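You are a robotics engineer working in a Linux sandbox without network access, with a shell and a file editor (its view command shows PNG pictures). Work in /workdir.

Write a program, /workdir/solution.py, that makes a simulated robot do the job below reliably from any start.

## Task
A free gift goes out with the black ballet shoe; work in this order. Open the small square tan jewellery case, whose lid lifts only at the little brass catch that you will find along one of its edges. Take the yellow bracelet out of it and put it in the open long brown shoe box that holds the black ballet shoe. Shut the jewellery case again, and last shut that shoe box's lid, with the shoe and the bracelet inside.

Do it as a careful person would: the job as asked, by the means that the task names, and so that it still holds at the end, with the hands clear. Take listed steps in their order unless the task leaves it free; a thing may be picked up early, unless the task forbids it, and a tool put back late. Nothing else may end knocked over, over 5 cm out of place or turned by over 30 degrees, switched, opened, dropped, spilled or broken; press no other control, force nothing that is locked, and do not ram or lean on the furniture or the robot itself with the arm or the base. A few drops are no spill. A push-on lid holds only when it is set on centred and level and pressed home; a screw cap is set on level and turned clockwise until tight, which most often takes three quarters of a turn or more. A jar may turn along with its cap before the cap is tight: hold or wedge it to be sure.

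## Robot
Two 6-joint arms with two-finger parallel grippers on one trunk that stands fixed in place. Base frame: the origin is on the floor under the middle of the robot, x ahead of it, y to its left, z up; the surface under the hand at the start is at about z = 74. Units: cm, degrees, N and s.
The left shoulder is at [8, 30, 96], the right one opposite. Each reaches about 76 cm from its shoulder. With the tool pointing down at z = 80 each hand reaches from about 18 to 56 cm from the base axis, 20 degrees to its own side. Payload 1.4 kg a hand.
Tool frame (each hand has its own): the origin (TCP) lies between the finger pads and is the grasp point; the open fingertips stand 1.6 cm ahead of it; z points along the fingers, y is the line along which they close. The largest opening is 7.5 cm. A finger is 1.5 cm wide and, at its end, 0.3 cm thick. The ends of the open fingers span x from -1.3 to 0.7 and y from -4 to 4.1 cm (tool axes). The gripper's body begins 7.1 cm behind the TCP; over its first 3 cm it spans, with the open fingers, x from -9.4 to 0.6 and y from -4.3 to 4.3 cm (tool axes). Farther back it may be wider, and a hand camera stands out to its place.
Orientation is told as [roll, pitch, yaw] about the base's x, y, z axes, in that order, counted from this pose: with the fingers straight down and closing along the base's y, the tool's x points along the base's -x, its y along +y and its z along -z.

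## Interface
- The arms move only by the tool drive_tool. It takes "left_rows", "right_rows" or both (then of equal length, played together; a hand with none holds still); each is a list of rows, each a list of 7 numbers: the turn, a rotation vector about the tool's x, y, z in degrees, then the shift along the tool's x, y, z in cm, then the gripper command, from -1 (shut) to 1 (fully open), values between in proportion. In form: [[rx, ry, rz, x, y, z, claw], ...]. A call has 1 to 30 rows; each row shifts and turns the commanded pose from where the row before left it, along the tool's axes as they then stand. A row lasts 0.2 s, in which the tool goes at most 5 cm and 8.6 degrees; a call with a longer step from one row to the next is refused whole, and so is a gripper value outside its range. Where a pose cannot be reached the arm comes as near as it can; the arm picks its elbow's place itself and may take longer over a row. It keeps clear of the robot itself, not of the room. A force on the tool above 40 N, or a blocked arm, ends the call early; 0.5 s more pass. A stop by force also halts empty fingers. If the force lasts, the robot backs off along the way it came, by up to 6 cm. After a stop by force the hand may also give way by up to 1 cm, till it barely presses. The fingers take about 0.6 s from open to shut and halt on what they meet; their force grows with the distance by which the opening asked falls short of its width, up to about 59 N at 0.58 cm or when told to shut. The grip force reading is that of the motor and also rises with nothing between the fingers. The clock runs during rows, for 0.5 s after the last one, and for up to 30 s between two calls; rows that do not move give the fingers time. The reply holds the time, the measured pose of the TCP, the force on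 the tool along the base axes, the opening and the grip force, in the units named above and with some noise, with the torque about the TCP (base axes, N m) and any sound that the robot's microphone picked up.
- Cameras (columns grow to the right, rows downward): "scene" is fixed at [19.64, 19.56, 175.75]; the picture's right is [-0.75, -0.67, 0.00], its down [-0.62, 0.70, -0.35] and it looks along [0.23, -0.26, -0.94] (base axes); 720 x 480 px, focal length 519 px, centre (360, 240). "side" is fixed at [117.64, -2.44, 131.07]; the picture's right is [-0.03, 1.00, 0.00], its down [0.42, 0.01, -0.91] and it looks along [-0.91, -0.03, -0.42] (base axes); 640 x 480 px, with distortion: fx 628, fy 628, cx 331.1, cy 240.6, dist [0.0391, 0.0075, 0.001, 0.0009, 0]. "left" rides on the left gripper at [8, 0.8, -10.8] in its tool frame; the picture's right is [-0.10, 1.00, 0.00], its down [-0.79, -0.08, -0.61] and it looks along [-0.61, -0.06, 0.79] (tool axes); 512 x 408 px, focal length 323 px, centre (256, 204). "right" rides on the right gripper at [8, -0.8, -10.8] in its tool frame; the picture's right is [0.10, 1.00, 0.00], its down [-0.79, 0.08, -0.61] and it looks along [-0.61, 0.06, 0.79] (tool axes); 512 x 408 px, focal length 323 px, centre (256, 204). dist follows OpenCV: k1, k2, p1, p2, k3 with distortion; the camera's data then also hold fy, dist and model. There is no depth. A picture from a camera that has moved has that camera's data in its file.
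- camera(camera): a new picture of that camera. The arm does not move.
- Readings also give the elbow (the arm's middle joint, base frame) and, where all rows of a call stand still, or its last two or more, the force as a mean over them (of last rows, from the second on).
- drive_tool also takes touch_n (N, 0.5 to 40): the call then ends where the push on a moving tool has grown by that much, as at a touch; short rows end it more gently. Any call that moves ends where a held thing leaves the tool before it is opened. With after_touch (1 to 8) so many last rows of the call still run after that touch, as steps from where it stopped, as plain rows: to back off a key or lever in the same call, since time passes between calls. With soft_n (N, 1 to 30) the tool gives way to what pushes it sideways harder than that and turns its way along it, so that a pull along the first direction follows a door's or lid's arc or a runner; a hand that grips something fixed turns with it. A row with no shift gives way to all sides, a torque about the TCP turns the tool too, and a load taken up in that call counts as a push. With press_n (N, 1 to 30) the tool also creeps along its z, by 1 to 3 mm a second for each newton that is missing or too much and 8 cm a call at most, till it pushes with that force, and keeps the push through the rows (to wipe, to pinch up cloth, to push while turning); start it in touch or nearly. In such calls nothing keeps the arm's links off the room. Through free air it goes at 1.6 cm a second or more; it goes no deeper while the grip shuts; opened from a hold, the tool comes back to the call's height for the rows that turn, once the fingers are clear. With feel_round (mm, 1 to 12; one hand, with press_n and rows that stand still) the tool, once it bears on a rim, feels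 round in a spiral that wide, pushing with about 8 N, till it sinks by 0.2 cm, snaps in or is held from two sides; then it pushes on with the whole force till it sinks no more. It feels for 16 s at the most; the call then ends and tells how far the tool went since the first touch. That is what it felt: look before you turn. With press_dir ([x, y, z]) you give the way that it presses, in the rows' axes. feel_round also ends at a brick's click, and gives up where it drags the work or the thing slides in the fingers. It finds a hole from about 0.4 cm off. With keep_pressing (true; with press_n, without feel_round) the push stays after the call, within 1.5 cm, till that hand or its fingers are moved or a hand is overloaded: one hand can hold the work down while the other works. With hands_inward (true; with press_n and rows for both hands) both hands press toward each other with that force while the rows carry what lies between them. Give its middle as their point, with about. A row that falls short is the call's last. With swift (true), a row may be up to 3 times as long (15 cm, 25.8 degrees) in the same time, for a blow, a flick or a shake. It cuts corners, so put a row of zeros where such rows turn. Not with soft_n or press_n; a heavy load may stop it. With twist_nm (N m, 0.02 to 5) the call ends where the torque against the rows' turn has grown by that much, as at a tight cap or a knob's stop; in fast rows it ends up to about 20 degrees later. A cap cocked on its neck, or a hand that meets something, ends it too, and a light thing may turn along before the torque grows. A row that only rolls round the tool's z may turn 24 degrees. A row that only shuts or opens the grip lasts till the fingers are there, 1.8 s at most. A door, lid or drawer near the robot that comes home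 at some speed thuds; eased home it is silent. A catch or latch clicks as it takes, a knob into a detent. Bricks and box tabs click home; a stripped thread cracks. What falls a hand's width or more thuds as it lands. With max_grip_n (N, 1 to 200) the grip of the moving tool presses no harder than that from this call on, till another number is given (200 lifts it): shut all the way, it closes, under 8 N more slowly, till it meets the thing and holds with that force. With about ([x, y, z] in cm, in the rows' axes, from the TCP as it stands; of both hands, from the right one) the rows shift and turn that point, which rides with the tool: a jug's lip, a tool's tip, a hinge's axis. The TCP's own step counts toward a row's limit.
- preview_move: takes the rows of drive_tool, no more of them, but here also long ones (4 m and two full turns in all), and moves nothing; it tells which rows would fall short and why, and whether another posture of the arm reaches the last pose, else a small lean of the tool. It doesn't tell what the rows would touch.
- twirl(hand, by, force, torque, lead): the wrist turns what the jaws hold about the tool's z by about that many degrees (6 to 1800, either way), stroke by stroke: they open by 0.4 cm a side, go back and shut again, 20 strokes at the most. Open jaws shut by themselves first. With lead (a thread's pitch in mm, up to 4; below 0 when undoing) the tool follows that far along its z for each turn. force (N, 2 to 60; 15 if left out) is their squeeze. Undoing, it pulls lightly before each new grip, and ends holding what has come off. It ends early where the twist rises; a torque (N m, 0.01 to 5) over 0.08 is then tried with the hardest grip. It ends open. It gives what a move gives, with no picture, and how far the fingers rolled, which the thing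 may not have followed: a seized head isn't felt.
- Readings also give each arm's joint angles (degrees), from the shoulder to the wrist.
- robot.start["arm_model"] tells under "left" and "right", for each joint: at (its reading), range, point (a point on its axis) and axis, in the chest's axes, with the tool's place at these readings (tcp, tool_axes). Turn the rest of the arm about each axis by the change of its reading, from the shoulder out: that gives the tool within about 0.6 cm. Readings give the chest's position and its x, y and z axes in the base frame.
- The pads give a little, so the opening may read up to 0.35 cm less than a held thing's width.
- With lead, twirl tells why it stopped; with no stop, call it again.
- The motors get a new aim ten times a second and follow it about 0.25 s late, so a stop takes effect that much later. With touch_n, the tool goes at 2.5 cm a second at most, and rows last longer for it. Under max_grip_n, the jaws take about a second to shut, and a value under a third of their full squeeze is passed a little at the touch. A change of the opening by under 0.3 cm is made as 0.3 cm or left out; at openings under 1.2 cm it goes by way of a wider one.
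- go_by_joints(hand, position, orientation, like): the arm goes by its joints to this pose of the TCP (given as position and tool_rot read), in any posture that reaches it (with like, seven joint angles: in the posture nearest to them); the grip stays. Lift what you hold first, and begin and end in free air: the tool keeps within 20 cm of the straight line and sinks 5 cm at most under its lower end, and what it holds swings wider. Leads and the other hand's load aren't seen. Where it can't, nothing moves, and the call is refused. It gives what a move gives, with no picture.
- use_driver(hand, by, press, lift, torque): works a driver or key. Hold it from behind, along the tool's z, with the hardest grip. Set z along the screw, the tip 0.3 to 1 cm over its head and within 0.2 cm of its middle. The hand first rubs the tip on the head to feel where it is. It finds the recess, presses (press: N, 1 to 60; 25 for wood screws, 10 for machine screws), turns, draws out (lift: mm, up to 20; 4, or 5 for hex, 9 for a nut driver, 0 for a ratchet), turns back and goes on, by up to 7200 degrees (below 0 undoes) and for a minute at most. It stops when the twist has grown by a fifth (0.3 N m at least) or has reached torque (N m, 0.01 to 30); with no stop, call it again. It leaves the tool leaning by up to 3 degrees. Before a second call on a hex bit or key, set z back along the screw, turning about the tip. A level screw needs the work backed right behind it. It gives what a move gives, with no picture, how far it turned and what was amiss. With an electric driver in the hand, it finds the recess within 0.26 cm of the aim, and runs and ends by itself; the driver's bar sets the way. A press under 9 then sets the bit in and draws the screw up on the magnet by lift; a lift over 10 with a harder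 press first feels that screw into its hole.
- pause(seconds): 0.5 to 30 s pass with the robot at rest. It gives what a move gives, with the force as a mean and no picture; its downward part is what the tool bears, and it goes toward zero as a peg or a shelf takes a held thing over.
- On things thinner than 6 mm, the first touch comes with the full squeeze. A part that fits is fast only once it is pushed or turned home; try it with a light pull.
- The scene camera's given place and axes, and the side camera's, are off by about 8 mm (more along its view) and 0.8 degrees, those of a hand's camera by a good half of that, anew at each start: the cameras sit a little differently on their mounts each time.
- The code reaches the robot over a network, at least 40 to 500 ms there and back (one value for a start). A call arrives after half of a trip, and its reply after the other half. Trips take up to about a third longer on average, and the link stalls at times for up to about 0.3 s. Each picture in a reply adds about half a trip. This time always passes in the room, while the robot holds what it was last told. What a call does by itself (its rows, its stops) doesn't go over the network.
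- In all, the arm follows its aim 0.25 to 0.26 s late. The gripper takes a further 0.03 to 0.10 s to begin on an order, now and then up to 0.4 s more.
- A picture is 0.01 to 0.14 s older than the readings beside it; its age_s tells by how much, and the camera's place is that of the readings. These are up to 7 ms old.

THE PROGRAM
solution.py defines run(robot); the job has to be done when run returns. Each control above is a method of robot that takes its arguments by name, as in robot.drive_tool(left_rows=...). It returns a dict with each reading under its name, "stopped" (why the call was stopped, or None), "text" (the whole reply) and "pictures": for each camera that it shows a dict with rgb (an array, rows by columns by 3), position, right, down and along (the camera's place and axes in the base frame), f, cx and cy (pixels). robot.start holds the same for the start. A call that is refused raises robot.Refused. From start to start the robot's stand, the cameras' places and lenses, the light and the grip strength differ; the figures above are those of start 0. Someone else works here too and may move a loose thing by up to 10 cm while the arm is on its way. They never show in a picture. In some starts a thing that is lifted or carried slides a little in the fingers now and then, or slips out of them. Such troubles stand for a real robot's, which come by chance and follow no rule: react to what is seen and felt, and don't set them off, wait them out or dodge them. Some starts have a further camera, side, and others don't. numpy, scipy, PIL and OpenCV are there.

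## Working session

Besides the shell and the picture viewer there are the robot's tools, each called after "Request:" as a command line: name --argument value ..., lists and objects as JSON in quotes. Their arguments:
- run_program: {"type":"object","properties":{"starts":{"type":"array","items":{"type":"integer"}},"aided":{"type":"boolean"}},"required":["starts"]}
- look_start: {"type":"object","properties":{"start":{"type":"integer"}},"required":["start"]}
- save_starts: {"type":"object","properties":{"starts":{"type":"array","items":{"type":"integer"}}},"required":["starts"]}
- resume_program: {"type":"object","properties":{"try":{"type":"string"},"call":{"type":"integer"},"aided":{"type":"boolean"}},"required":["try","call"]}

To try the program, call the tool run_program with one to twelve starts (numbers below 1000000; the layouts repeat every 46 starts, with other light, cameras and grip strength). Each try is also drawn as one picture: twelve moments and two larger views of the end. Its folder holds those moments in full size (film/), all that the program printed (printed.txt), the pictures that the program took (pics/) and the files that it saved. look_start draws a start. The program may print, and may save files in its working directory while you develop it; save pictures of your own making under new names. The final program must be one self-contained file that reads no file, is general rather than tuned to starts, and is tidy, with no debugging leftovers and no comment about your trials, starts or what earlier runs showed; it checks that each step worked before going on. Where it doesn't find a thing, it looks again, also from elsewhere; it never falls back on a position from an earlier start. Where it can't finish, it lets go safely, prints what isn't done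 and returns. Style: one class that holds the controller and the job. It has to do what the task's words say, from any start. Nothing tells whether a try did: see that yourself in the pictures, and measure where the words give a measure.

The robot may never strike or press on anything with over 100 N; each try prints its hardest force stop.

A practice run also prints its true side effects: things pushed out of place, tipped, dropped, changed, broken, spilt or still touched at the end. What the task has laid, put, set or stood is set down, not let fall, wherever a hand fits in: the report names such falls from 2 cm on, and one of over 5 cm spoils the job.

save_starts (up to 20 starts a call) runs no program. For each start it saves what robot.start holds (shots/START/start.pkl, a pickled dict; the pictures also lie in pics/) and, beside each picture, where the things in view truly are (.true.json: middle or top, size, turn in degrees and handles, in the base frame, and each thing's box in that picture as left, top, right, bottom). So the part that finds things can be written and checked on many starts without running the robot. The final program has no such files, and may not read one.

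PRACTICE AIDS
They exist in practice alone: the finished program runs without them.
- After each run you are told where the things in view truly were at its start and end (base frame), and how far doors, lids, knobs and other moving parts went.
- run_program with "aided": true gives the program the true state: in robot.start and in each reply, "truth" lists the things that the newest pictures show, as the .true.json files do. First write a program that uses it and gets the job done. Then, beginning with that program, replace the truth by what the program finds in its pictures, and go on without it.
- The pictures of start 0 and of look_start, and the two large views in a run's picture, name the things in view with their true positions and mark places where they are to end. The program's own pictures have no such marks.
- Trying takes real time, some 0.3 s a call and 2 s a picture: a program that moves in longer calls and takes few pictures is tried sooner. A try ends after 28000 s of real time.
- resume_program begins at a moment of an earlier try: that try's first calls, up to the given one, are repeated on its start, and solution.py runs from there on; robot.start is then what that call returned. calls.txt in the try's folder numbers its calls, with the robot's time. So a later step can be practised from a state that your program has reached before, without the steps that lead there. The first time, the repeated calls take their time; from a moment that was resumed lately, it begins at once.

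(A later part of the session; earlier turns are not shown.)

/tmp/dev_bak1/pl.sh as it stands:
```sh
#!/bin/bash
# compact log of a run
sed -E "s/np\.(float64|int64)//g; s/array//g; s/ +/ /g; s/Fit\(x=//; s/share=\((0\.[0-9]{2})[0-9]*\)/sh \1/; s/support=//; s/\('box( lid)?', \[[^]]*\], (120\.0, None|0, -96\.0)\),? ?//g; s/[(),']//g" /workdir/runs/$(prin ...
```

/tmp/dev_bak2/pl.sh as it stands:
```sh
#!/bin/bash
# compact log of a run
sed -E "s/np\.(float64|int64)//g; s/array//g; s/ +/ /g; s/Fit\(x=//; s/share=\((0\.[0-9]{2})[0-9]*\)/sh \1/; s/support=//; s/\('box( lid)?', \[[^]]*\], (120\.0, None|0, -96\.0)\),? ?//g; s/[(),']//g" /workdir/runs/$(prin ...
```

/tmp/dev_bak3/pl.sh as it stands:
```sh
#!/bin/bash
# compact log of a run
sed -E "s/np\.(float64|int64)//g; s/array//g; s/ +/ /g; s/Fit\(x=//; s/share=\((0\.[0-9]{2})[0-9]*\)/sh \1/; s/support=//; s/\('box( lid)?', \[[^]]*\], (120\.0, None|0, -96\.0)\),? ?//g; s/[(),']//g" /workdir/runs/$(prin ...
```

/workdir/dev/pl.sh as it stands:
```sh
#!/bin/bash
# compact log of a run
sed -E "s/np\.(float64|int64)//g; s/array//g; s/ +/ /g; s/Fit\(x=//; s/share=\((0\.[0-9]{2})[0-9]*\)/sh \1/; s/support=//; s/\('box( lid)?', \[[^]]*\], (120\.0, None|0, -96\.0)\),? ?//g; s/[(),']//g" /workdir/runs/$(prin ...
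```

```bash
cd /workdir; cat dev/p_job.py
```

```text
    # ---------------------------------------------------------------- finding things

    def find_box(self):
        """Searches the table for the open shoe box."""
        for view, middle, half in self.survey("left", 0):
            rough = self.search_box(view, middle, half)
            if rough is None:
                continue
            self.box = np.r_[rough.x[:2], TABLE_Z, rough.x[3:5]]
            self.withdraw("left")
            close = self.look_at_box()
            if not self.track_box(close, 2.0):
                continue
            # The fixed camera tells a heading better than the arm does.
            twist = wrap(rough.x[3] - self.box[3])
            if "tool" not in view and abs(twist) < 7:
                self.skew["left"] = turn(Z * twist) @ self.skew["left"]
                self.box[:3] = close["tool"] + turn(Z * twist) @ (self.box[:3] - close["tool"])
                self.box[3] += twist
            return
        raise RuntimeError("the open shoe box wasn't found")

    def look_at_box(self):
        return self.look_at("left", placed(self.box, [0, 1, 8]), away(self.box), 40)

    def check_box(self):
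        """Updates the open shoe box from a new look, and searches if it has gone."""
        if not self.track_box(self.look_at_box(), 1.5, swing=15):
            self.find_box()

    def find_case(self):
        """Searches the table for the case and, if it is shut, for the edge with its catch."""
        for (view, middle, half), yaw in zip(self.survey("right", 60), itertools.cycle((90, 0, 45, -60))):
            rough = self.search_case(view, middle, half)
            if rough is None:
                continue
            view = self.look_at("right", rough.x[:3] + Z * CASE_RIM, yaw, 30)
            fit = self.search_case(view, rough.x[:3], 14)
            if fit is None:
                continue
            yaw = fit.x[3] if fit.x[4] > 15 else self.catch_side(self.tilted(view, [*fit.x[5:], 0]), fit.x[:5])
            if yaw is not None:
                self.case = self.adopt("right", fit)
                self.case[3] = wrap(yaw)
                return
        raise RuntimeError("the jewellery case or its catch wasn't found")

    def check_case(self):
        """Updates the case from a new look, and searches if it isn't where it was."""
        if self.case is not None:
            view = self.look_at("right", self.case[:3] + Z * CASE_RIM, self.case[3] + 90, 30)
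            if self.track_case(view, range(0, 101, 12)):
                return
        self.find_case()

    def find_on_table(self):
        """The middle of a bracelet that has fallen on the table."""
        for view, middle, half in self.survey("right", 60):
            ring = self.search_ring(view, middle + Z * RING_WALL / 2, half)
            if ring is not None:
                ring = self.search_ring(self.look_at("right", ring, 60, 46), ring, 6)
            if ring is not None:
                return ring
        raise RuntimeError("the bracelet wasn't found")

    def bracelet_in_box(self):
        """Looks into the shoe box for the bracelet, and again from nearer if it isn't seen."""
        self.check_box()
        if self.shows_gold(self.view("left")):
            return True
        return any(self.shows_gold(self.look_at("left", placed(self.box, [x, -1, 6]), away(self.box), 36))
                   for x in (-9, 6))

    # ---------------------------------------------------------------- opening the case

    def facing_case(self, leans, pitch, lid=0.0):
        """Tool axes that point at the case's front, leant and twisted for the arm's reach."""
        lean, twist = leans
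        return turn(Z * self.case[3]) @ turn(X * -lid) @ turn(Y * -lean) @ attitude(90 - twist, -pitch)

    def lift_by_catch(self):
        """Pinches the catch by its ends and swings the lid part way open."""
        def pinch(leans, angle, offset=(0, 0, 0)):
            axes = self.facing_case(leans, 40, angle)
            return placed(self.case, swung(CATCH, CASE_HINGE, angle) + offset) - axes @ [-0.55, 0, 0.75], axes

        def poses(choice):
            return [pinch(choice[0], self.case[4], [0, -2, 7]), pinch(*choice), pinch(*choice, [0, -5, 0])]

        if self.case[4] < CASE_SHUT:
            self.case[4] = 0.0
        choices = itertools.product(least_first(range(0, 36, 5), (0, 6, 12, 18)), (55, 50, 45, 40))
        leans, last = self.choose("right", choices, poses, "open the jewellery case")
        self.travel("right", *poses((leans, last))[0], opening=5.0)
        for offset, slack in (([0, -1.5, 3.5], 1.0), ([0, -1.2, 0.3], 0.35)):
            self.arrive("right", *pinch(leans, self.case[4], offset), within=0.3)
            require(self.track_case(self.view("right"), [self.case[4]], slack), "the jewellery case has moved")
        self.arrive("right", *pinch(leans, self.case[4]))
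        require(abs(self.grip("right", 15) - CATCH_WIDTH) < 0.4, "the fingers missed the catch")
        (place, axes), hinge = self.pose("right"), placed(self.case, CASE_HINGE)
        spins = [turn(turn(Z * self.case[3]) @ X * -angle) for angle in np.arange(2.5, last - self.case[4] + 1, 2.5)]
        self.move("right", [(hinge + spin @ (place - hinge), spin @ axes) for spin in spins])
        self.spread("right", 5.0)
        self.shift("right", turn(Z * self.case[3]) @ Y * -5)

    def push_case_open(self):
        """Pushes the raised lid upright, at its catch, with the slanted edge of the shut fingers."""
        def touch(leans, angle, offset=(0, 0, 0)):
            axes = self.facing_case(leans, 55)
            edge = swung([0, -CASE_HALF, CASE_RIM], CASE_HINGE, angle)
            return placed(self.case, edge + offset) - axes @ [-1.5, 0, 0], axes

        def poses(leans):
            return [touch(leans, lid, [0, -5, 3]), touch(leans, 98), touch(leans, 97, [0, -5, 3])]

        lid = self.case[4]
        leans = self.choose("right", least_first(range(0, 41, 5), range(0, 51, 10)), poses, "open the jewellery case")
        self.grip("right", 200)
        self.travel("right", *touch(leans, lid, [0, -5, 3]))
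        self.move("right", [touch(leans, lid, [0, -2, -0.7])])
        self.move("right", [touch(leans, angle) for angle in np.arange(lid, 99, 3.0)], step=0.7)
        self.move("right", [touch(leans, 97, [0, -5, 3])])

    def open_case(self):
        self.check_case()
        if self.case[4] < CASE_RAISED:
            self.lift_by_catch()
            self.check_case()
            require(self.case[4] >= CASE_RAISED, "the lid didn't come up with the catch")
        if self.case[4] < CASE_OPEN:
            self.push_case_open()
            self.check_case()
        require(self.case[4] >= CASE_OPEN, "the jewellery case isn't wide open")

    # ---------------------------------------------------------------- moving the bracelet

    def pick_bracelet(self, ring):
        """Takes the lying bracelet by its wall, where there is most room for the right hand."""
        def grasp(choice, back):
            yaw, lean = choice
            axes = attitude(yaw, -lean)
            tip = ring - axes[:, 1] * RING_RADIUS - Z * RING_WALL / 2
            return tip - axes @ (FINGERTIP + Z * back), axes

        def rank(choice):
            room = min(self.clearance(grasp(choice, back), in_case) for back in (0, 7, 15))
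            return abs(choice[0] + 40) / 200 + choice[1] / 50 - min(room, 2.0)

        in_case = np.abs(local(self.case, ring)[:2]).max() < CASE_HALF
        choices = sorted(itertools.product(range(-90, 121, 10), range(10, 41, 5)), key=rank)
        choice = self.choose("right", choices, lambda choice: [grasp(choice, 0), grasp(choice, 15)],
                             "take the bracelet")
        self.travel("right", *grasp(choice, 15), opening=5.0)
        for back in (15, 7, 3.5):
            self.arrive("right", *grasp(choice, back), within=0.3)
            view = self.view("right")
            near = self.search_ring(view, ring, back / 4)
            ring, _, share = self.fit_ring(view, ring if near is None else near, np.eye(3), [1, 1, 0.4, 8, 8])
            require(share > 0.4, "the bracelet has moved")
        self.arrive("right", *grasp(choice, 3.2), opening=PICK_OPENING)
        self.arrive("right", *grasp(choice, 1.6))
        self.move("right", [grasp(choice, 0.3)], step=0.5)
        self.press_down("right", 3, 6)
        self.grip("right", 30)
        require(self.holds("right"), "the fingers missed the bracelet")
        self.move("right", [grasp(choice, 5)], step=0.8)
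        self.move("right", [grasp(choice, 15)])
        require(self.holds("right"), "the bracelet slipped out of the right hand")

    def measure_held(self, middle, axes):
        """Refines the middle and axes of the bracelet in the right hand, both in its tool frame."""
        place, tool = self.pose("right")
        seen, seen_axes, share = self.fit_ring(self.view("right"), place + tool @ middle, tool @ axes,
                                               [0.6, 0.6, 0.6, 15, 15])
        return ((seen - place) @ tool, tool.T @ seen_axes) if share > 0.45 else (middle, axes)

    def hand_over(self):
        """Passes the bracelet to the left hand, which takes it by its faces on the far side."""
        meeting = placed(self.box, swung([3, -BOX_HALF_WIDTH, BOX_RIM], BOX_HINGE, BOX_LID_OPEN) + [0, 5.5, 7])
        held, held_axes = self.measure_held(np.array([0, RING_RADIUS, 1.0]), self.pose("right")[1].T)

        def offer(angles):
            axes = attitude(*angles)
            return meeting - axes @ held, axes

        def take(giver, back, middle, ring_axes):
            across = -ring_axes[:, 2]
            ahead = unit(np.cross(across, np.cross(-giver[:, 1], across)))
            axes = np.c_[np.cross(across, ahead), across, ahead]
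            return middle - axes @ (RING_IN_LEFT + Z * back), axes

        def poses(angles):
            return [take(attitude(*angles), back, meeting, attitude(*angles) @ held_axes) for back in (7, -2)]

        choices = (angles for angles in itertools.product((5, 20, -10), (-45, -55, -35), (30, 40, 20, 50))
                   if self.solve("right", *offer(angles)) is not None)
        angles = self.choose("left", choices, poses, "take over the bracelet")
        self.travel("left", *poses(angles)[0], opening=6.0)
        before = self.view("left")
        self.travel("right", *offer(angles))
        require(self.holds("right"), "the bracelet slipped out of the right hand")
        held, held_axes = self.measure_held(held, held_axes)
        place, giver = self.pose("right")
        middle, ring_axes, share = self.fit_offered_ring(before, self.view("left"),
                                                         place + giver @ held, giver @ held_axes)
        require(share > 0.5, "the left hand doesn't see the bracelet")
        for back in (3, 0):
            self.arrive("left", *take(giver, back, middle, ring_axes), within=0.3)
        self.grip("left", 30)
        require(self.holds("left"), "the left hand missed the bracelet")
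        self.spread("right", 2.6)
        self.shift("right", -giver[:, 2] * 4)
        self.shift("right", -Y * 10)
        self.shift("left", Z * 3)
        self.shift("left", Y * 14)

    def set_down(self):
        """Stands the bracelet on the box's floor beside the shoe."""
        def pose(lean, height):
            tilt = turn(turn(Z * self.box[3]) @ X * 10 * np.sign(self.gap[1]))
            axes = tilt @ attitude(away(self.box), -lean)
            middle = placed(self.box, self.gap + Z * (RING_RADIUS + RING_WALL / 2)) + tilt @ Z * height
            return middle - axes @ RING_IN_LEFT, axes

        lean = self.choose("left", range(10, 41, 5), lambda lean: [pose(lean, 0), pose(lean, 22)], "lower the bracelet")
        self.travel("left", *pose(lean, 22))
        for height in (22, 11.5, 6):
            self.arrive("left", *pose(lean, height), within=0.3)
            require(self.holds("left"), "the bracelet slipped out of the left hand")
            require(self.track_box(self.view("left"), 1.0), "the shoe box has moved")
            self.arrive("left", *pose(lean, height), within=0.3)
        self.move("left", [pose(lean, 0.8)], step=0.6)
        self.press_down("left", 2, 7)
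        self.spread("left", 1.9)
        self.move("left", [pose(lean, 3)], step=0.8)
        self.move("left", [pose(lean, 13)])

    def move_bracelet(self):
        if self.holds("right"):
            self.lay_down("right")
        if self.holds("left"):
            self.check_box()
        else:
            self.open_case()
            ring = self.search_ring(self.view("right"), self.case[:3] + Z * (CASE_FLOOR + RING_WALL / 2), 4)
            if ring is None and self.bracelet_in_box():
                return
            self.check_box()
            self.gap = self.widest_gap(self.view("left"), self.box)
            self.pick_bracelet(self.find_on_table() if ring is None else ring)
            self.hand_over()
        self.set_down()
        require(self.bracelet_in_box(), "the bracelet isn't seen in the shoe box")

    # ---------------------------------------------------------------- shutting the lids

    def push_shut(self, hand, state, hinge, edge, force):
        """Brings the shut fingers behind a lid, whose outer edge this is, and eases it home."""
        tilt = turn(turn(Z * state[3]) @ X * 15)
        top, contact = swung(edge, hinge, state[4]), edge + Y * 2

        def pose(lean, point):
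            axes = tilt @ attitude(away(state), -lean)
            return placed(state, point) - axes @ FINGERTIP, axes

        approach = [top + [0, -2, 4], top + [0, 4, 3.5], top + [0, 3.5, -2.2]][:3 if state[4] > 45 else 2]
        lean = self.choose(hand, range(10, 51, 5), lambda lean: [pose(lean, point) for point in approach + [contact]],
                           "shut a lid")
        self.grip(hand, 200)
        self.travel(hand, *pose(lean, approach[0]))
        self.move(hand, [pose(lean, point) for point in approach[1:]], step=1.5)
        arc = [swung(contact, hinge, angle) for angle in np.arange(state[4], 0, -3)]
        self.move(hand, [pose(lean, point) for point in arc + [contact - Z * 0.3]], step=0.7)
        self.press_down(hand, force, 8)
        miss = self.pose(hand)[0][2] - pose(lean, contact)[0][2]
        self.move(hand, [pose(lean, contact + Z * 12)])
        require(abs(miss) < 1.2, "the lid isn't felt at its shut height")

    def shut_case(self):
        self.check_case()
        self.push_shut("right", self.case, CASE_HINGE, np.array([0, -CASE_HALF, CASE_RIM + CASE_LID]), 15)
        self.check_case()
        require(self.case[4] < CASE_SHUT, "the jewellery case isn't shut")

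    def shut_box(self):
        if self.shows_shoe(self.look_at_box()):
            self.check_box()
        else:
            self.box[4] = 0.0
        self.push_shut("left", self.box, BOX_HINGE, BOX_HINGE + [3, -BOX_LID_WIDTH, 0.2], 6)
        require(not self.shows_shoe(self.look_at_box()), "the shoe box isn't shut")

    # ---------------------------------------------------------------- the job

    def lay_down(self, hand):
        """Lowers the held bracelet till it rests, beside the case or in the shoe box, and lets go."""
        def pose(lean, height):
            axes = attitude(0, -lean)
            return spot + Z * height - axes @ FINGERTIP, axes

        spot = self.case[:3] + [-4, -16, 0] if hand == "right" else placed(self.box, [0, 0, BOX_RIM])
        lean = self.choose(hand, range(15, 46, 5), lambda lean: [pose(lean, 0), pose(lean, 15)], "let go safely")
        self.travel(hand, *pose(lean, 15))
        for _ in range(3):
            self.press_down(hand, 2, 25)
        self.spread(hand, 2.6)
        self.park()

    def back_off(self):
        """Frees the hands of all but the bracelet and parks them."""
        stuck = self.opening["right"] == 0 and self.width("right") >= RING_GRIP[1]
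        if stuck or all(map(self.holds, SIDE)):
            self.spread("right", min(self.width("right") + 1.7, OPEN))
        self.park()

    def let_go(self):
        for hand in filter(self.holds, SIDE):
            self.lay_down(hand)

    def attempt(self, action):
        """Runs an action and tells whether it worked."""
        try:
            action()
        except (RuntimeError, self.robot.Refused) as trouble:
            print(f"Trouble: {trouble}")
            return False
        return True

    def work(self):
        steps = [("find the shoe box", self.find_box),
                 ("open the jewellery case", self.open_case),
                 ("put the bracelet in the shoe box", self.move_bracelet),
                 ("shut the jewellery case", self.shut_case),
                 ("shut the shoe box", self.shut_box)]
        for number, (_, step) in enumerate(steps):
            for _ in range(ATTEMPTS):
                if self.attempt(step):
                    break
                self.attempt(self.back_off)
            else:
                self.attempt(self.let_go)
                print("Not done:", ", ".join(name for name, _ in steps[number:]))
                return
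        print("Done: the bracelet is in the shoe box, and both lids are shut.")


def run(robot):
    GiftPacker(robot).work()
```

```bash
cd /workdir; grep PEEK runs/019_*/log.txt; dev/pl.sh 19 117 | sed -n '/== set_down/,/== shut_case/p' | head -90
```

```text
runs/019_start110/log.txt:PEEK right True [-0.16  0.26 -0.24 -0.18  1.44]
runs/019_start110/log.txt:PEEK left True [-0.34 -0.17 -0.03  0.04 -0.16]
runs/019_start111/log.txt:PEEK right True [ 0.04 -0.05  0.06 -0.14  1.88]
runs/019_start111/log.txt:PEEK left True [ 1.6   1.02 -0.34 -0.17 -0.94]
runs/019_start112/log.txt:PEEK right True [-0.32  0.05  0.29  0.21  1.61]
runs/019_start112/log.txt:PEEK left True [-0.28 -0.17 -0.07 -0.03 -0.21]
runs/019_start113/log.txt:PEEK right True [-0.17  0.23 -0.24  0.41  2.6 ]
runs/019_start113/log.txt:PEEK left True [-0.13  0.28  0.08  0.39 -0.02]
runs/019_start114/log.txt:PEEK right True [-0.18  0.36  0.22  0.89  2.63]
runs/019_start114/log.txt:PEEK left True [ 0.   -0.01  0.13  0.02  0.36]
runs/019_start115/log.txt:PEEK right True [-0.19  0.27 -0.25  0.11  2.39]
runs/019_start115/log.txt:PEEK left True [ 0.05  0.74 -0.24  0.49  0.18]
runs/019_start116/log.txt:PEEK right True [ 0.19 -0.46 -0.18  0.24  0.01]
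runs/019_start116/log.txt:PEEK left True [0.41 0.01 0.31 0.25 1.2 ]
runs/019_start117/log.txt:PEEK right True [-0.16 -0.14  0.21 -0.08  2.15]
runs/019_start117/log.txt:PEEK left True [0.25 0.14 0.27 0.18 0.47]
== set_down
 -> choose 20
 #72 t129.1 l [ 48.6 16.4 100.7] err [ 0.1 0.2 -0.6] 1.0 F [1. 1. 0.] w 0.62 48.5 
 #73 arrive l x1 [ 48.45 16.17 101.24] err [-0.07 -0. -0.05] w 0.62
 VIEW 20 #74 left []
 -> fit_box [ 42.36 16.44 73.21 174.1  120.48 1.3  1.1 ] sh 0.70 32.25
 -> fit_box [ 42.36 16.45 73.21 174.1  120.47 1.3  1.1 ] sh 0.70 32.25
 -> track_box False
Trouble: the shoe box has moved
== back_off
== park
 #75 t132.6 l [ 46.6 17.1 106.1] err [-0.2 -0.1 0.2] 1.0 F [ 4. -1. 1.] w 0.62 48.7 
 #76 t133.9 r [ 33. -19.2 107.6] err [ 0.1 0.1 -0.1] 0.2 F [-1. 2. -3.] w 2.66 0.2 
 #77 t137.0 l [ 30.2 31.8 108.4] err [ 0.2 -0.2 0.4] 0.6 F [3. 0. 4.] w 0.62 48.3 
 #78 t140.7 r [ 30.2 -32.1 107.6] err [ 0.2 -0.1 -0.4] 0.9 F [-3. 2. -6.] w 2.66 0.0 
== move_bracelet
== check_box
 -> choose 0 20 0
 #79 t143.2 l [ 23.8 18.3 101.8] err [-0. 0.1 -0. ] 0.4 F [ 4. -1. 3.] w 0.62 49.3 
 VIEW 21 #80 left []
 -> fit_box [ 42.05 15.7  73.34 174.28 114.84 -2.37 0.65] sh 0.92 87.25
 -> fit_box [ 42.25 15.88 73.06 174.24 118.14 -1.92 0.6 ] sh 0.85 81.5
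 -> track_box True
== set_down
 -> choose 20
 #81 t147.9 l [ 48.6 15. 100.7] err [ 0.2 -0.2 -0.4] 0.6 F [-11. 2. -6.] w 0.62 49.2 
 #83 arrive l x2 [ 48.3 15.4 101.28] err [-0.05 0.14 0.17] w 0.62
 VIEW 22 #84 left []
 -> fit_box [ 41.9  15.78 73.42 174.68 114.75 0.92 1.11] sh 0.90 44.75
 -> fit_box [ 41.9  15.78 73.42 174.68 114.75 0.92 1.11] sh 0.90 44.75
 -> track_box True
 #85 arrive l x1 [ 48.15 15.3 101.39] err [-0.05 -0.08 0.2 ] w 0.62
 #86 arrive l x1 [48.03 13.74 91.02] err [0. 0.17 0.17] w 0.62
 VIEW 23 #87 left []
 -> fit_box [ 41.89 16.09 73.41 174.29 115.37 -0.08 -0.45] sh 0.84 43.0
 -> fit_box [ 41.89 16.09 73.41 174.29 115.38 -0.08 -0.45] sh 0.84 43.0
 -> track_box True
 #89 arrive l x2 [48.06 13.75 90.73] err [ 0.06 -0.08 -0.11] w 0.62
 #90 arrive l x1 [47.86 12.86 85.67] err [-0.05 -0.02 0.25] w 0.62
 VIEW 24 #91 left []
 -> fit_box [ 41.74 16.44 73.46 174.19 115.37 1.07 -0.01] share=1.0 29.0
 -> fit_box [ 41.74 16.44 73.46 174.19 115.37 1.07 -0.01] share=1.0 29.0
 -> track_box True
 #92 arrive l x1 [47.78 13.03 85.39] err [ 0.02 -0.19 -0.08] w 0.62
 #93 t163.3 l [47.8 12.7 80.4] err [0.2 0.4 0. ] 0.5 F [0. 0. 1.] w 0.62 48.2 
 #94 t165.6 PRESS l [47.8 12.6 79.8] err [ 0. -0. -0.5] 0.1 F [1. 0. 5.] w 0.62 48.7 
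 #95 t167.3 l [48. 12.6 79.8] err [ 0.1 -0. -0.1] 0.5 F [-0. 0. 3.] w 1.92 0.1 
 #96 t169.0 l [47.8 12.7 82.2] err [ 0.1 -0. -0.3] 0.4 F [ 4. -1. -1.] w 1.92 0.1 
 #97 t170.9 l [47.8 14.4 92.2] err [-0. -0. -0.2] 0.2 F [ 0. -0. -2.] w 1.92 0.1 
== bracelet_in_box
== check_box
 -> choose 0 20 0
 #98 t174.1 l [ 23.6 18.4 102. ] err [0.2 0.2 0.3] 0.3 F [ 2. -0. 1.] w 7.49 0.1 
 VIEW 25 #99 left []
 -> fit_box [ 42.24 16.2  73.41 174.38 117.96 -0.4  -0.95] sh 0.89 108.75
 -> fit_box [ 42.24 16.29 73.46 174.39 118.63 -0.16 -1.04] sh 0.87 105.0
 -> track_box True
 VIEW 26 #100 left []
 -> shows_gold True
 -> bracelet_in_box True
== shut_case
```

```bash
cd /workdir; cat dev/p_box_vis.py
```

```text
    # ---------------------------------------------------------------- seeing the shoe box

    @staticmethod
    def box_outline(view, box):
        """Pixels and outward normals of the rim's inner edge and of the lid's outline."""
        length, width = BOX_HALF_LENGTH - BOX_WALL, BOX_HALF_WIDTH - BOX_WALL
        rim = np.array([[length, width], [length, -width], [-length, -width], [-length, width], [length, width]])
        rim = np.c_[rim, np.full(5, BOX_RIM)]
        lid = np.array([[-1, -0.1, 0], [-1, -1, 0], [1, -1, 0], [1, -0.1, 0]])
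        lid = BOX_HINGE + lid * [BOX_HALF_LENGTH, BOX_LID_WIDTH, 0]
        parts = []
        for corners, counts in ((rim, (15, 30, 15, 30)), (swung(lid, BOX_HINGE, box[4]), (12, 25, 12))):
            points, tangents = (np.concatenate(part) for part in zip(*map(along, corners, corners[1:], counts)))
            pixels, normals = project_edge(view, placed(box, points), placed(box, points + 0.01 * tangents))
            outward = pixels - project(view, placed(box, points.mean(0)))
            parts.append((pixels, normals * np.sign((normals * outward).sum())))
        return parts

    def fit_box(self, view, guess, sigma):
        """Fits the open shoe box. The parameters are its state and the hand's tilt about x and y."""
        guess, sigma = np.r_[guess, 0, 0], np.array(sigma)
        shade, brown = -np.log(view["rgb"].sum(2) + 40), brown_image(view)
        on_rim = len(self.box_outline(view, guess)[0][0])

        def drawn(x):
            return [np.concatenate(part) for part in zip(*self.box_outline(self.tilted(view, [*x[5:], 0]), x))]

        def response(blur):
            rim = step_response(gaussian_filter(shade, blur), 0.15)
            lid = step_response(gaussian_filter(brown, blur), 0.2)
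            return lambda pixels, normals: np.concatenate(
                [rim(pixels[..., :on_rim, :], normals[:on_rim]), lid(pixels[..., on_rim:, :], normals[on_rim:])], -1)

        rough = explore(view, drawn, response(1.5), guess, sigma)
        return align(view, lambda _: drawn, response(0.3), guess, sigma, (5, 3, 2), rough)

    def search_box(self, view, middle, half):
        """A fit of the open brown box round a shoe that isn't brown; or None."""
        for place, yaw in best_matches(view, 1 - brown_image(view), middle + Z * 2, half, SHOE_HALF_SIZE,
                                       np.arange(-90, 90, 7.5), 3):
            fits = [self.fit_box(view, [*place[:2], middle[2], yaw + side, BOX_LID_OPEN], [1.5, 1.5, 1, 6, 10, 3, 3])
                    for side in (0, 180) * 2]
            best = max(fits, key=lambda fit: fit.support - abs(fit.x[4] - BOX_LID_OPEN))
            if best.share > 0.65:
                return best
        return None

    def track_box(self, view, slack, swing=1):
        """Updates the open box from a left hand view; tells whether it fitted."""
        sigma = [slack, slack, 0.7, 2 * slack, swing, 1.5 * slack, 1.5 * slack]
        best = max((self.fit_box(view, self.box, sigma) for _ in range(2)), key=lambda fit: fit.support)
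        if best.share > 0.75:
            self.box = self.adopt("left", best)
        return best.share > 0.75

    def within_rim(self, view):
        corners = np.array([[1, 1, 1], [1, -1, 1], [-1, -1, 1], [-1, 1, 1]])
        return region(view, placed(self.box, corners * [BOX_HALF_LENGTH - 1, BOX_HALF_WIDTH - 0.5, BOX_RIM]))

    def shows_shoe(self, view):
        """Whether the black shoe shows within the box's rim."""
        return np.mean(view["rgb"][self.within_rim(view), 0] < 60) > 0.06

    def shows_gold(self, view):
        """Whether something narrow and yellow shows within the box's rim."""
        narrow = cv2.morphologyEx(gold_image(view), cv2.MORPH_TOPHAT, np.ones((15, 15), np.uint8))
        return np.sum(narrow[self.within_rim(view)] > 0.5) >= 10

    @staticmethod
    def widest_gap(view, box):
        """The best place on the box's floor between the shoe and a long wall, in the box's frame."""
        inner = BOX_HALF_WIDTH - BOX_WALL
        lengths, depths = np.arange(-11.5, 11.6, 0.5), np.arange(0.8, inner, 0.1)
        brown, gaps = brown_image(view), []
        for side in (-1, 1):
            points = lengths[:, None, None] * X + side * (inner - depths[None, :, None]) * Y
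            clear = np.all([sample(brown, project(view, placed(box, points + Z * height)), 1) > 0.5
                            for height in (2.0, 4.5)], 0)
            room = depths[0] + 0.1 * clear.cumprod(1).sum(1)
            for k in range(6, len(lengths) - 6):
                width = room[k - 6:k + 7].min()
                gaps.append((width, lengths[k], side * (inner - width / 2)))
        return np.array([*max(gaps)[1:], BOX_WALL])
```

```bash
cd /workdir; cat dev/hdr.py; for s in 110 111 112 113 114 115 116 117; do echo $s; dev/pl.sh 19 $s | sed -n '/== set_down/,/== bracelet_in_box/p' | grep fit_box | awk 'NR%2==0'; done; cat dev/p_motion.py
```

```text
exec(open('/workdir/dev/t6.py').read().split("if __name__")[0]);exec(open('/workdir/dev/dbg.py').read())
import sys,glob;sys.path.insert(0,'/workdir/dev')
from mont import mont
110
 -> fit_box [ 47.22 21.23 74.35 174.38 120.93 0.65 -0.49] sh 0.93 43.25
 -> fit_box [ 47.14 21.07 73.85 175.09 120.7  -0.54 -0.62] sh 0.98 52.75
 -> fit_box [ 46.95 21.02 73.92 174.64 120.52 0.71 0.54] share=1.0 36.0
111
 -> fit_box [ 46.84 15.94 74.13 169.17 115.82 -0.6  1.64] sh 0.87 40.5
 -> fit_box [ 47.41 16.62 73.86 168.19 116.22 0.77 -0.82] sh 0.77 41.75
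 -> fit_box [ 47.39 16.68 73.81 168.03 116.1  0.44 0.05] sh 0.88 36.75
112
 -> fit_box [ 47.35 11.54 73.71 174.76 121.04 0.71 -0.98] sh 0.95 40.5
 -> fit_box [ 47.19 11.35 73.54 175.06 120.77 0.08 0.79] sh 0.96 56.5
 -> fit_box [ 46.96 11.41 73.54 174.75 120.59 0.38 0.63] sh 0.92 38.25
113
 -> fit_box [ 42.45 15.88 74.05 174.34 120.21 1.23 -0.01] sh 0.86 43.25
 -> fit_box [ 42.06 15.98 74.04 174.33 120.54 -1.13 0.31] sh 0.96 51.5
 -> fit_box [ 41.87 16.  74.1  174.19 120.33 0.48 0.59] sh 0.97 32.75
114
 -> fit_box [ 47.16 21.46 73.72 174.04 120.84 0.78 -0.79] sh 0.91 40.0
 -> fit_box [ 47.25 21.17 73.5  173.93 120.87 -0.36 0.4 ] sh 0.98 50.75
 -> fit_box [ 46.96 21.22 73.5  173.65 120.87 -0.04 0.77] share=1.0 28.0
115
 -> fit_box [ 46.89 15.84 73.89 173.98 118.29 -0.02 0.46] sh 0.95 42.5
 -> fit_box [ 46.96 15.81 74.03 174.4  119.24 0.03 -0.69] sh 0.98 52.75
 -> fit_box [ 46.76 15.83 74.05 174.27 119.24 0.46 0.4 ] sh 0.96 28.75
116
 -> fit_box [ 47.3  11.35 73.5  174.02 119.28 0.34 0.73] sh 0.97 41.75
 -> fit_box [ 47.16 11.28 73.69 174.59 119.73 -0.11 -0.35] sh 0.88 46.5
 -> fit_box [ 46.91 11.3  73.69 174.2  119.65 0.2  0.43] share=1.0 33.0
117
 -> fit_box [ 42.36 16.45 73.21 174.1  120.47 1.3  1.1 ] sh 0.70 32.25
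 -> fit_box [ 42.25 15.88 73.06 174.24 118.14 -1.92 0.6 ] sh 0.85 81.5
 -> fit_box [ 41.9  15.78 73.42 174.68 114.75 0.92 1.11] sh 0.90 44.75
 -> fit_box [ 41.89 16.09 73.41 174.29 115.38 -0.08 -0.45] sh 0.84 43.0
 -> fit_box [ 41.74 16.44 73.46 174.19 115.37 1.07 -0.01] share=1.0 29.0
class GiftPacker:
    """Controller and job. A step that can't be finished raises RuntimeError."""

    def __init__(self, robot):
        self.robot = robot
        self.state = robot.start
        self.chest = np.array(robot.start["chest position"], float)
        self.model = robot.start["arm_model"]
        # Per hand: the turn from its attitude as read to the true one, how far the command is
        # ahead of each joint, the commanded opening, and the camera's offset on its mount.
        self.skew = {hand: np.eye(3) for hand in self.model}
        self.lead = {hand: np.zeros(7) for hand in self.model}
        self.opening = {hand: OPEN for hand in self.model}
        self.mount = {hand: Fit(np.zeros(6), 0.6, 0) for hand in self.model}
        self.gains = {}
        # The states of case and shoe box, and the bracelet's place to be in the box's frame.
        self.case = self.box = self.gap = None

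    # ---------------------------------------------------------------- arms

    def pose(self, hand):
        roll, pitch, yaw = self.state[hand + "_tool_rot"]
        return (np.array(self.state[hand + "_position"], float),
                self.skew[hand] @ attitude(yaw, pitch, roll))

    def width(self, hand):
        return self.state[hand + "_gripper_width"]

    def joints(self, hand):
        return np.array(self.state[hand + "_joint angles"], float)

    def forward(self, hand, joints):
        """Tool pose at these joint angles, and each joint's point and axis."""
        arm = self.model[hand]
        axes, shift, points, lines = np.eye(3), self.chest, [], []
        for angle, at, point, axis in zip(joints, arm["at"], arm["point"], arm["axis"]):
            points.append(axes @ point + shift)
            lines.append(axes @ axis)
            axes = axes @ turn(np.array(axis) * (angle - at))
            shift = points[-1] - axes @ point
        tool = self.skew[hand] @ axes @ np.array(arm["tool_axes"]).T
        return axes @ arm["tcp"] + shift, tool, np.array(points), np.array(lines)

    def jacobian(self, hand, joints):
        """The tool's shift and turn for each degree of each joint."""
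        tip, _, points, lines = self.forward(hand, joints)
        return np.c_[np.radians(np.cross(lines, tip - points)), lines].T * (JOINT_LAG > 0)

    def solve(self, hand, place, axes):
        """Joint angles for a tool pose, clear of the limits and of a straight elbow, or None."""
        arm = self.model[hand]
        low, high = np.array(arm["range"], float).T + [JOINT_MARGIN, -JOINT_MARGIN]
        swing = heading(place - self.chest - arm["point"][0]) * arm["axis"][0][2]
        joints = np.array([swing, 35.0, 0.0, 90.0, 30.0, 90.0, 0.0])
        for _ in range(60):
            miss = motion(self.forward(hand, joints)[:2], (place, axes))
            if np.linalg.norm(miss * MOTION_WEIGHTS) < 0.1:
                return joints
            change = joint_change(self.jacobian(hand, joints), miss)
            joints = np.clip(joints + change * min(1, 25 / np.abs(change).max()), low, high)
        return None

    def choose(self, hand, choices, poses, purpose):
        """The first of the choices for which the hand reaches all of poses(choice)."""
        for choice in choices:
            if all(self.solve(hand, *pose) is not None for pose in poses(choice)):
                return choice
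        raise RuntimeError(f"the {hand} hand can't reach far enough to {purpose}")

    def move(self, hand, path, opening=None, step=2.5, wait=0, **options):
        """Drives a hand from where it is through poses, then waits for that many rows.

        The command runs ahead of each joint by what friction makes that joint lag.
        """
        if opening is not None:
            self.opening[hand] = opening
        claw = 2 * self.opening[hand] / OPEN - 1
        pose, joints, lead, rows = self.pose(hand), self.joints(hand), self.lead[hand], []
        command = displaced(pose, self.jacobian(hand, joints) @ lead)
        for goal in path:
            whole = motion(pose, goal)
            count = int(max(np.linalg.norm(whole[:3]) / step, np.linalg.norm(whole[3:]) / 5.5)) + 1
            for _ in range(count):
                jacobian = self.jacobian(hand, joints)
                change = joint_change(jacobian, whole / count)
                pose, joints = displaced(pose, whole / count), joints + change
                lead = np.clip(lead + 3 * change, -JOINT_LAG, JOINT_LAG)
                before, command = command, displaced(pose, jacobian @ lead)
                shift, spin = motion(before, command).reshape(2, 3)
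                rows.append([*(spin @ before[1]), *(self.skew[hand] @ shift @ before[1]), claw])
        rows += [[0, 0, 0, 0, 0, 0, claw]] * wait
        self.lead[hand] = np.zeros(7)
        for first in range(0, len(rows), ROWS_PER_CALL):
            batch = np.array(rows[first:first + ROWS_PER_CALL], float).tolist()
            self.state = self.robot.drive_tool(**{hand + "_rows": batch}, **options)
            require(not self.state["stopped"], self.state["stopped"])
        self.lead[hand] = lead

    def shift(self, hand, offset, **options):
        place, axes = self.pose(hand)
        self.move(hand, [(place + offset, axes)], **options)

    def travel(self, hand, place, axes, opening=None):
        """A long move through free air, evenly in the joints, so that no limit is met."""
        start, end = self.joints(hand), self.solve(hand, place, axes)
        path = []
        if end is not None:
            count = int(np.abs(end - start).max() / 5) + 1
            path = [self.forward(hand, start + (end - start) * k / count)[:2] for k in range(1, count)]
        self.move(hand, path + [(place, axes)], opening, step=3.0)

    def arrive(self, hand, place, axes, within=0.15, **options):
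        """Moves to a pose and works off what is left."""
        for _ in range(4):
            self.move(hand, [(place, axes)], **options)
            miss = np.linalg.norm(self.pose(hand)[0] - place)
            if not within < miss < 2:
                break
        require(miss < 1, f"the {hand} hand didn't get to its place")

    def press_down(self, hand, force, rows):
        """Lets a hand sink till it bears on something with this force."""
        self.move(hand, [], wait=rows, press_n=force, press_dir=(-Z @ self.pose(hand)[1]).tolist())

    def withdraw(self, hand):
        """Draws a hand back along its fingers, to above the things on the table."""
        place, axes = self.pose(hand)
        self.shift(hand, -axes[:, 2] * np.clip((CLEAR_Z - place[2]) / max(-axes[2, 2], 0.1), 5, 22))

    def park(self):
        """Takes both hands up and to their own sides."""
        rest = {hand: np.array([30.0, 32.0 * side, CLEAR_Z + 11]) for hand, side in SIDE.items()}
        hands = [hand for hand in rest if np.linalg.norm(self.pose(hand)[0] - rest[hand]) > 3]
        for hand in hands:
            self.withdraw(hand)
        for hand in hands:
            self.travel(hand, rest[hand], attitude(0, -25))

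    def clearance(self, pose, in_case=False):
        """How far a hand at this pose stays off the table, the case and the shoe box."""
        fingers = finger_outlines(PICK_OPENING)[0]
        points = pose[0] + np.r_[fingers, HAND_BALLS[:, :3]] @ pose[1].T
        case, box = local(self.case, points), local(self.box, points)
        case_top = np.array([CASE_HALF, CASE_HALF, CASE_RIM])
        box_top = np.array([BOX_HALF_LENGTH, BOX_HALF_WIDTH, BOX_RIM])
        past_wall = np.abs(case[:, :2]).max(1) - CASE_HALF
        gaps = np.min([
            np.maximum(-past_wall - CASE_WALL if in_case else past_wall, case[:, 2] - CASE_RIM),
            beyond_block(swung(case, CASE_HINGE, -self.case[4]), case_top * [-1, -1, 1], case_top + Z * CASE_LID),
            beyond_block(box, -box_top, box_top),
            beyond_block(swung(box, BOX_HINGE, -self.box[4]), box_top * [-1, -1, 1] - Z * 2, box_top + 0.5)], 0)
        balls = np.minimum(gaps, points[:, 2] - TABLE_Z)[len(fingers):] - HAND_BALLS[:, 3]
        return min(gaps[:len(fingers)].min(), balls.min())

    def grip(self, hand, force):
        """Shuts the fingers and returns their opening."""
        self.move(hand, [], opening=0.0, wait=7, max_grip_n=force)
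        return self.width(hand)

    def holds(self, hand):
        """Whether the shut fingers have the bracelet's wall between them."""
        return self.opening[hand] == 0 and RING_GRIP[0] < self.width(hand) < RING_GRIP[1]

    def spread(self, hand, opening):
        self.move(hand, [], opening=opening, wait=4)

    # ---------------------------------------------------------------- cameras

    @staticmethod
    def mounted(hand, offset):
        """Place and axes of a hand's camera in the tool frame."""
        mirror = np.array([1, 1 if hand == "right" else -1, 1])
        axes = CAMERA_AXES * mirror * np.array([[mirror[1]], [1], [1]])
        return {"place": CAMERA_PLACE * mirror + offset[:3], "axes": axes @ turn(offset[3:]).T}

    def view(self, camera):
        """A new picture, with the camera's calibrated pose and a mask of its own gripper."""
        picture = self.robot.camera(camera=camera)["pictures"][camera]
        rgb, focal = np.asarray(picture["rgb"]), picture["f"]
        if np.any(picture.get("dist", 0)):
            lens = np.array([[focal, 0, picture["cx"]], [0, picture.get("fy", focal), picture["cy"]], [0, 0, 1]])
            plain = np.array([[focal, 0, picture["cx"]], [0, focal, picture["cy"]], [0, 0, 1]])
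            rgb = cv2.undistort(rgb, lens, np.asarray(picture["dist"], float), None, plain)
        if camera not in self.gains:
            self.gains[camera] = colour_gains(rgb)
        view = {"rgb": cv2.GaussianBlur((rgb * self.gains[camera]).astype(np.float32), (0, 0), 0.7), "f": focal,
                "centre": np.array([picture["cx"], picture["cy"]]) - 0.5,
                "free": np.ones(rgb.shape[:2], np.float32),
                "place": np.array(picture["position"], float),
                "axes": np.array([picture[k] for k in ("right", "down", "along")], float)}
        if camera in self.model:
            if self.mount[camera].share < 0.9 and self.opening[camera] == OPEN:
                self.mount[camera] = max(self.mount[camera], self.calibrate(camera, view), key=lambda fit: fit.share)
            view.update(self.mounted(camera, self.mount[camera].x))
            self.mask_gripper(view, self.width(camera))
            place, axes = self.pose(camera)
            view.update(place=place + axes @ view["place"], axes=view["axes"] @ axes.T, tool=place)
        return view

    @staticmethod
    def mask_gripper(view, opening):
        outline = np.r_[[[-7.0, 0.2, -6.0]], FINGER, [[0.75, 3.2, -7.1], [0.75, 0.0, -8.5]]]
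        shapes = [outline * [1, side, 1] + Y * side * opening / 2 for side in (-1, 1)]
        shapes.append([[0.6, -12, -6.2], [0.6, 12, -6.2], [0.6, 12, -12], [0.6, -12, -12]])
        for shape in shapes:
            corners = project(view, shape).round().astype(np.int32)
            cv2.fillPoly(view["free"], [corners], 0)
            cv2.polylines(view["free"], [corners], True, 0, 7)

    def calibrate(self, hand, view):
        """Fits how a hand's camera sits on its mount to the outline of the fingers."""
        view = dict(view, **self.mounted(hand, np.zeros(6)))
        points, tangents = finger_outlines(self.width(hand))

        def drawn(offset):
            return project_edge(dict(view, **self.mounted(hand, offset)), points, points + 0.01 * tangents)

        dark = -np.log(view["rgb"].sum(2) + 40)
        slope_v, slope_u = np.gradient(gaussian_filter(dark, 1.3))
        normals = drawn(np.zeros(6))[1]
        seen = (points - view["place"]) @ view["axes"].T
        ticks = np.arange(-1.6, 1.61, 0.08)
        best, guess = -np.inf, None
        for depth in np.arange(-2.4, 2.41, 0.15):
            u, v = ((view["centre"][k] + view["f"] * (seen[:, k] - ticks[:, None]) / (seen[:, 2] - depth))
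                    .round().astype(int).clip(0, dark.shape[1 - k] - 1) for k in (0, 1))
            fall = -slope_u[v[None], u[:, None]] * normals[:, 0] - slope_v[v[None], u[:, None]] * normals[:, 1]
            score = fall.clip(-0.02, 0.06).mean(2)
            if score.max() > best:
                i, j = np.unravel_index(score.argmax(), score.shape)
                best, guess = score.max(), np.r_[np.array([ticks[i], ticks[j], depth]) @ view["axes"], 0, 0, 0]
        return align(view, lambda _: drawn, step_response(dark, 0.1), guess,
                     np.array([1, 1, 1, 0.6, 0.6, 0.6]), (5, 3, 2))

    def look_at(self, hand, target, yaw, distance):
        """Points a hand's camera at a place, just past the fingertips, and takes a view."""
        camera = self.mounted(hand, self.mount[hand].x)
        spot = camera["place"] + distance * unit(np.array([0, -0.2, 1]) @ camera["axes"])

        def pose(angles):
            lean, pitch, twist = angles
            axes = turn(Y * -lean) @ attitude(yaw - np.sign(yaw) * twist, -pitch)
            return target - axes @ spot, axes

        best = self.choose(hand, least_first(range(0, 41, 10), range(0, 31, 10), (0, 25, 50)),
                           lambda angles: [pose(angles)], "take a look")
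        self.travel(hand, *pose(best), opening=None if self.holds(hand) else OPEN)
        return self.view(hand)

    def survey(self, hand, yaw):
        """Views of a hand's side of the table from one place after another.

        Each comes with the middle and the half width of the patch to search in it.
        """
        middle = np.array([48.0, 15.0 * SIDE[hand], TABLE_Z])
        yield self.view("scene"), middle, 36
        self.park()
        yield self.view("scene"), middle, 36
        for offset in ([0, 0, 0], [0, -14, 0], [0, 16, 0], [12, 0, 0]):
            patch = middle + np.multiply(offset, [1, SIDE[hand], 1])
            yield self.look_at(hand, patch, yaw, 48), patch, 20

    @staticmethod
    def tilted(view, tilt):
        """The view of a hand that is turned a little about its grasp point."""
        if "tool" not in view:
            return view
        axes = turn(tilt)
        return dict(view, place=view["tool"] + axes @ (view["place"] - view["tool"]), axes=view["axes"] @ axes.T)
```

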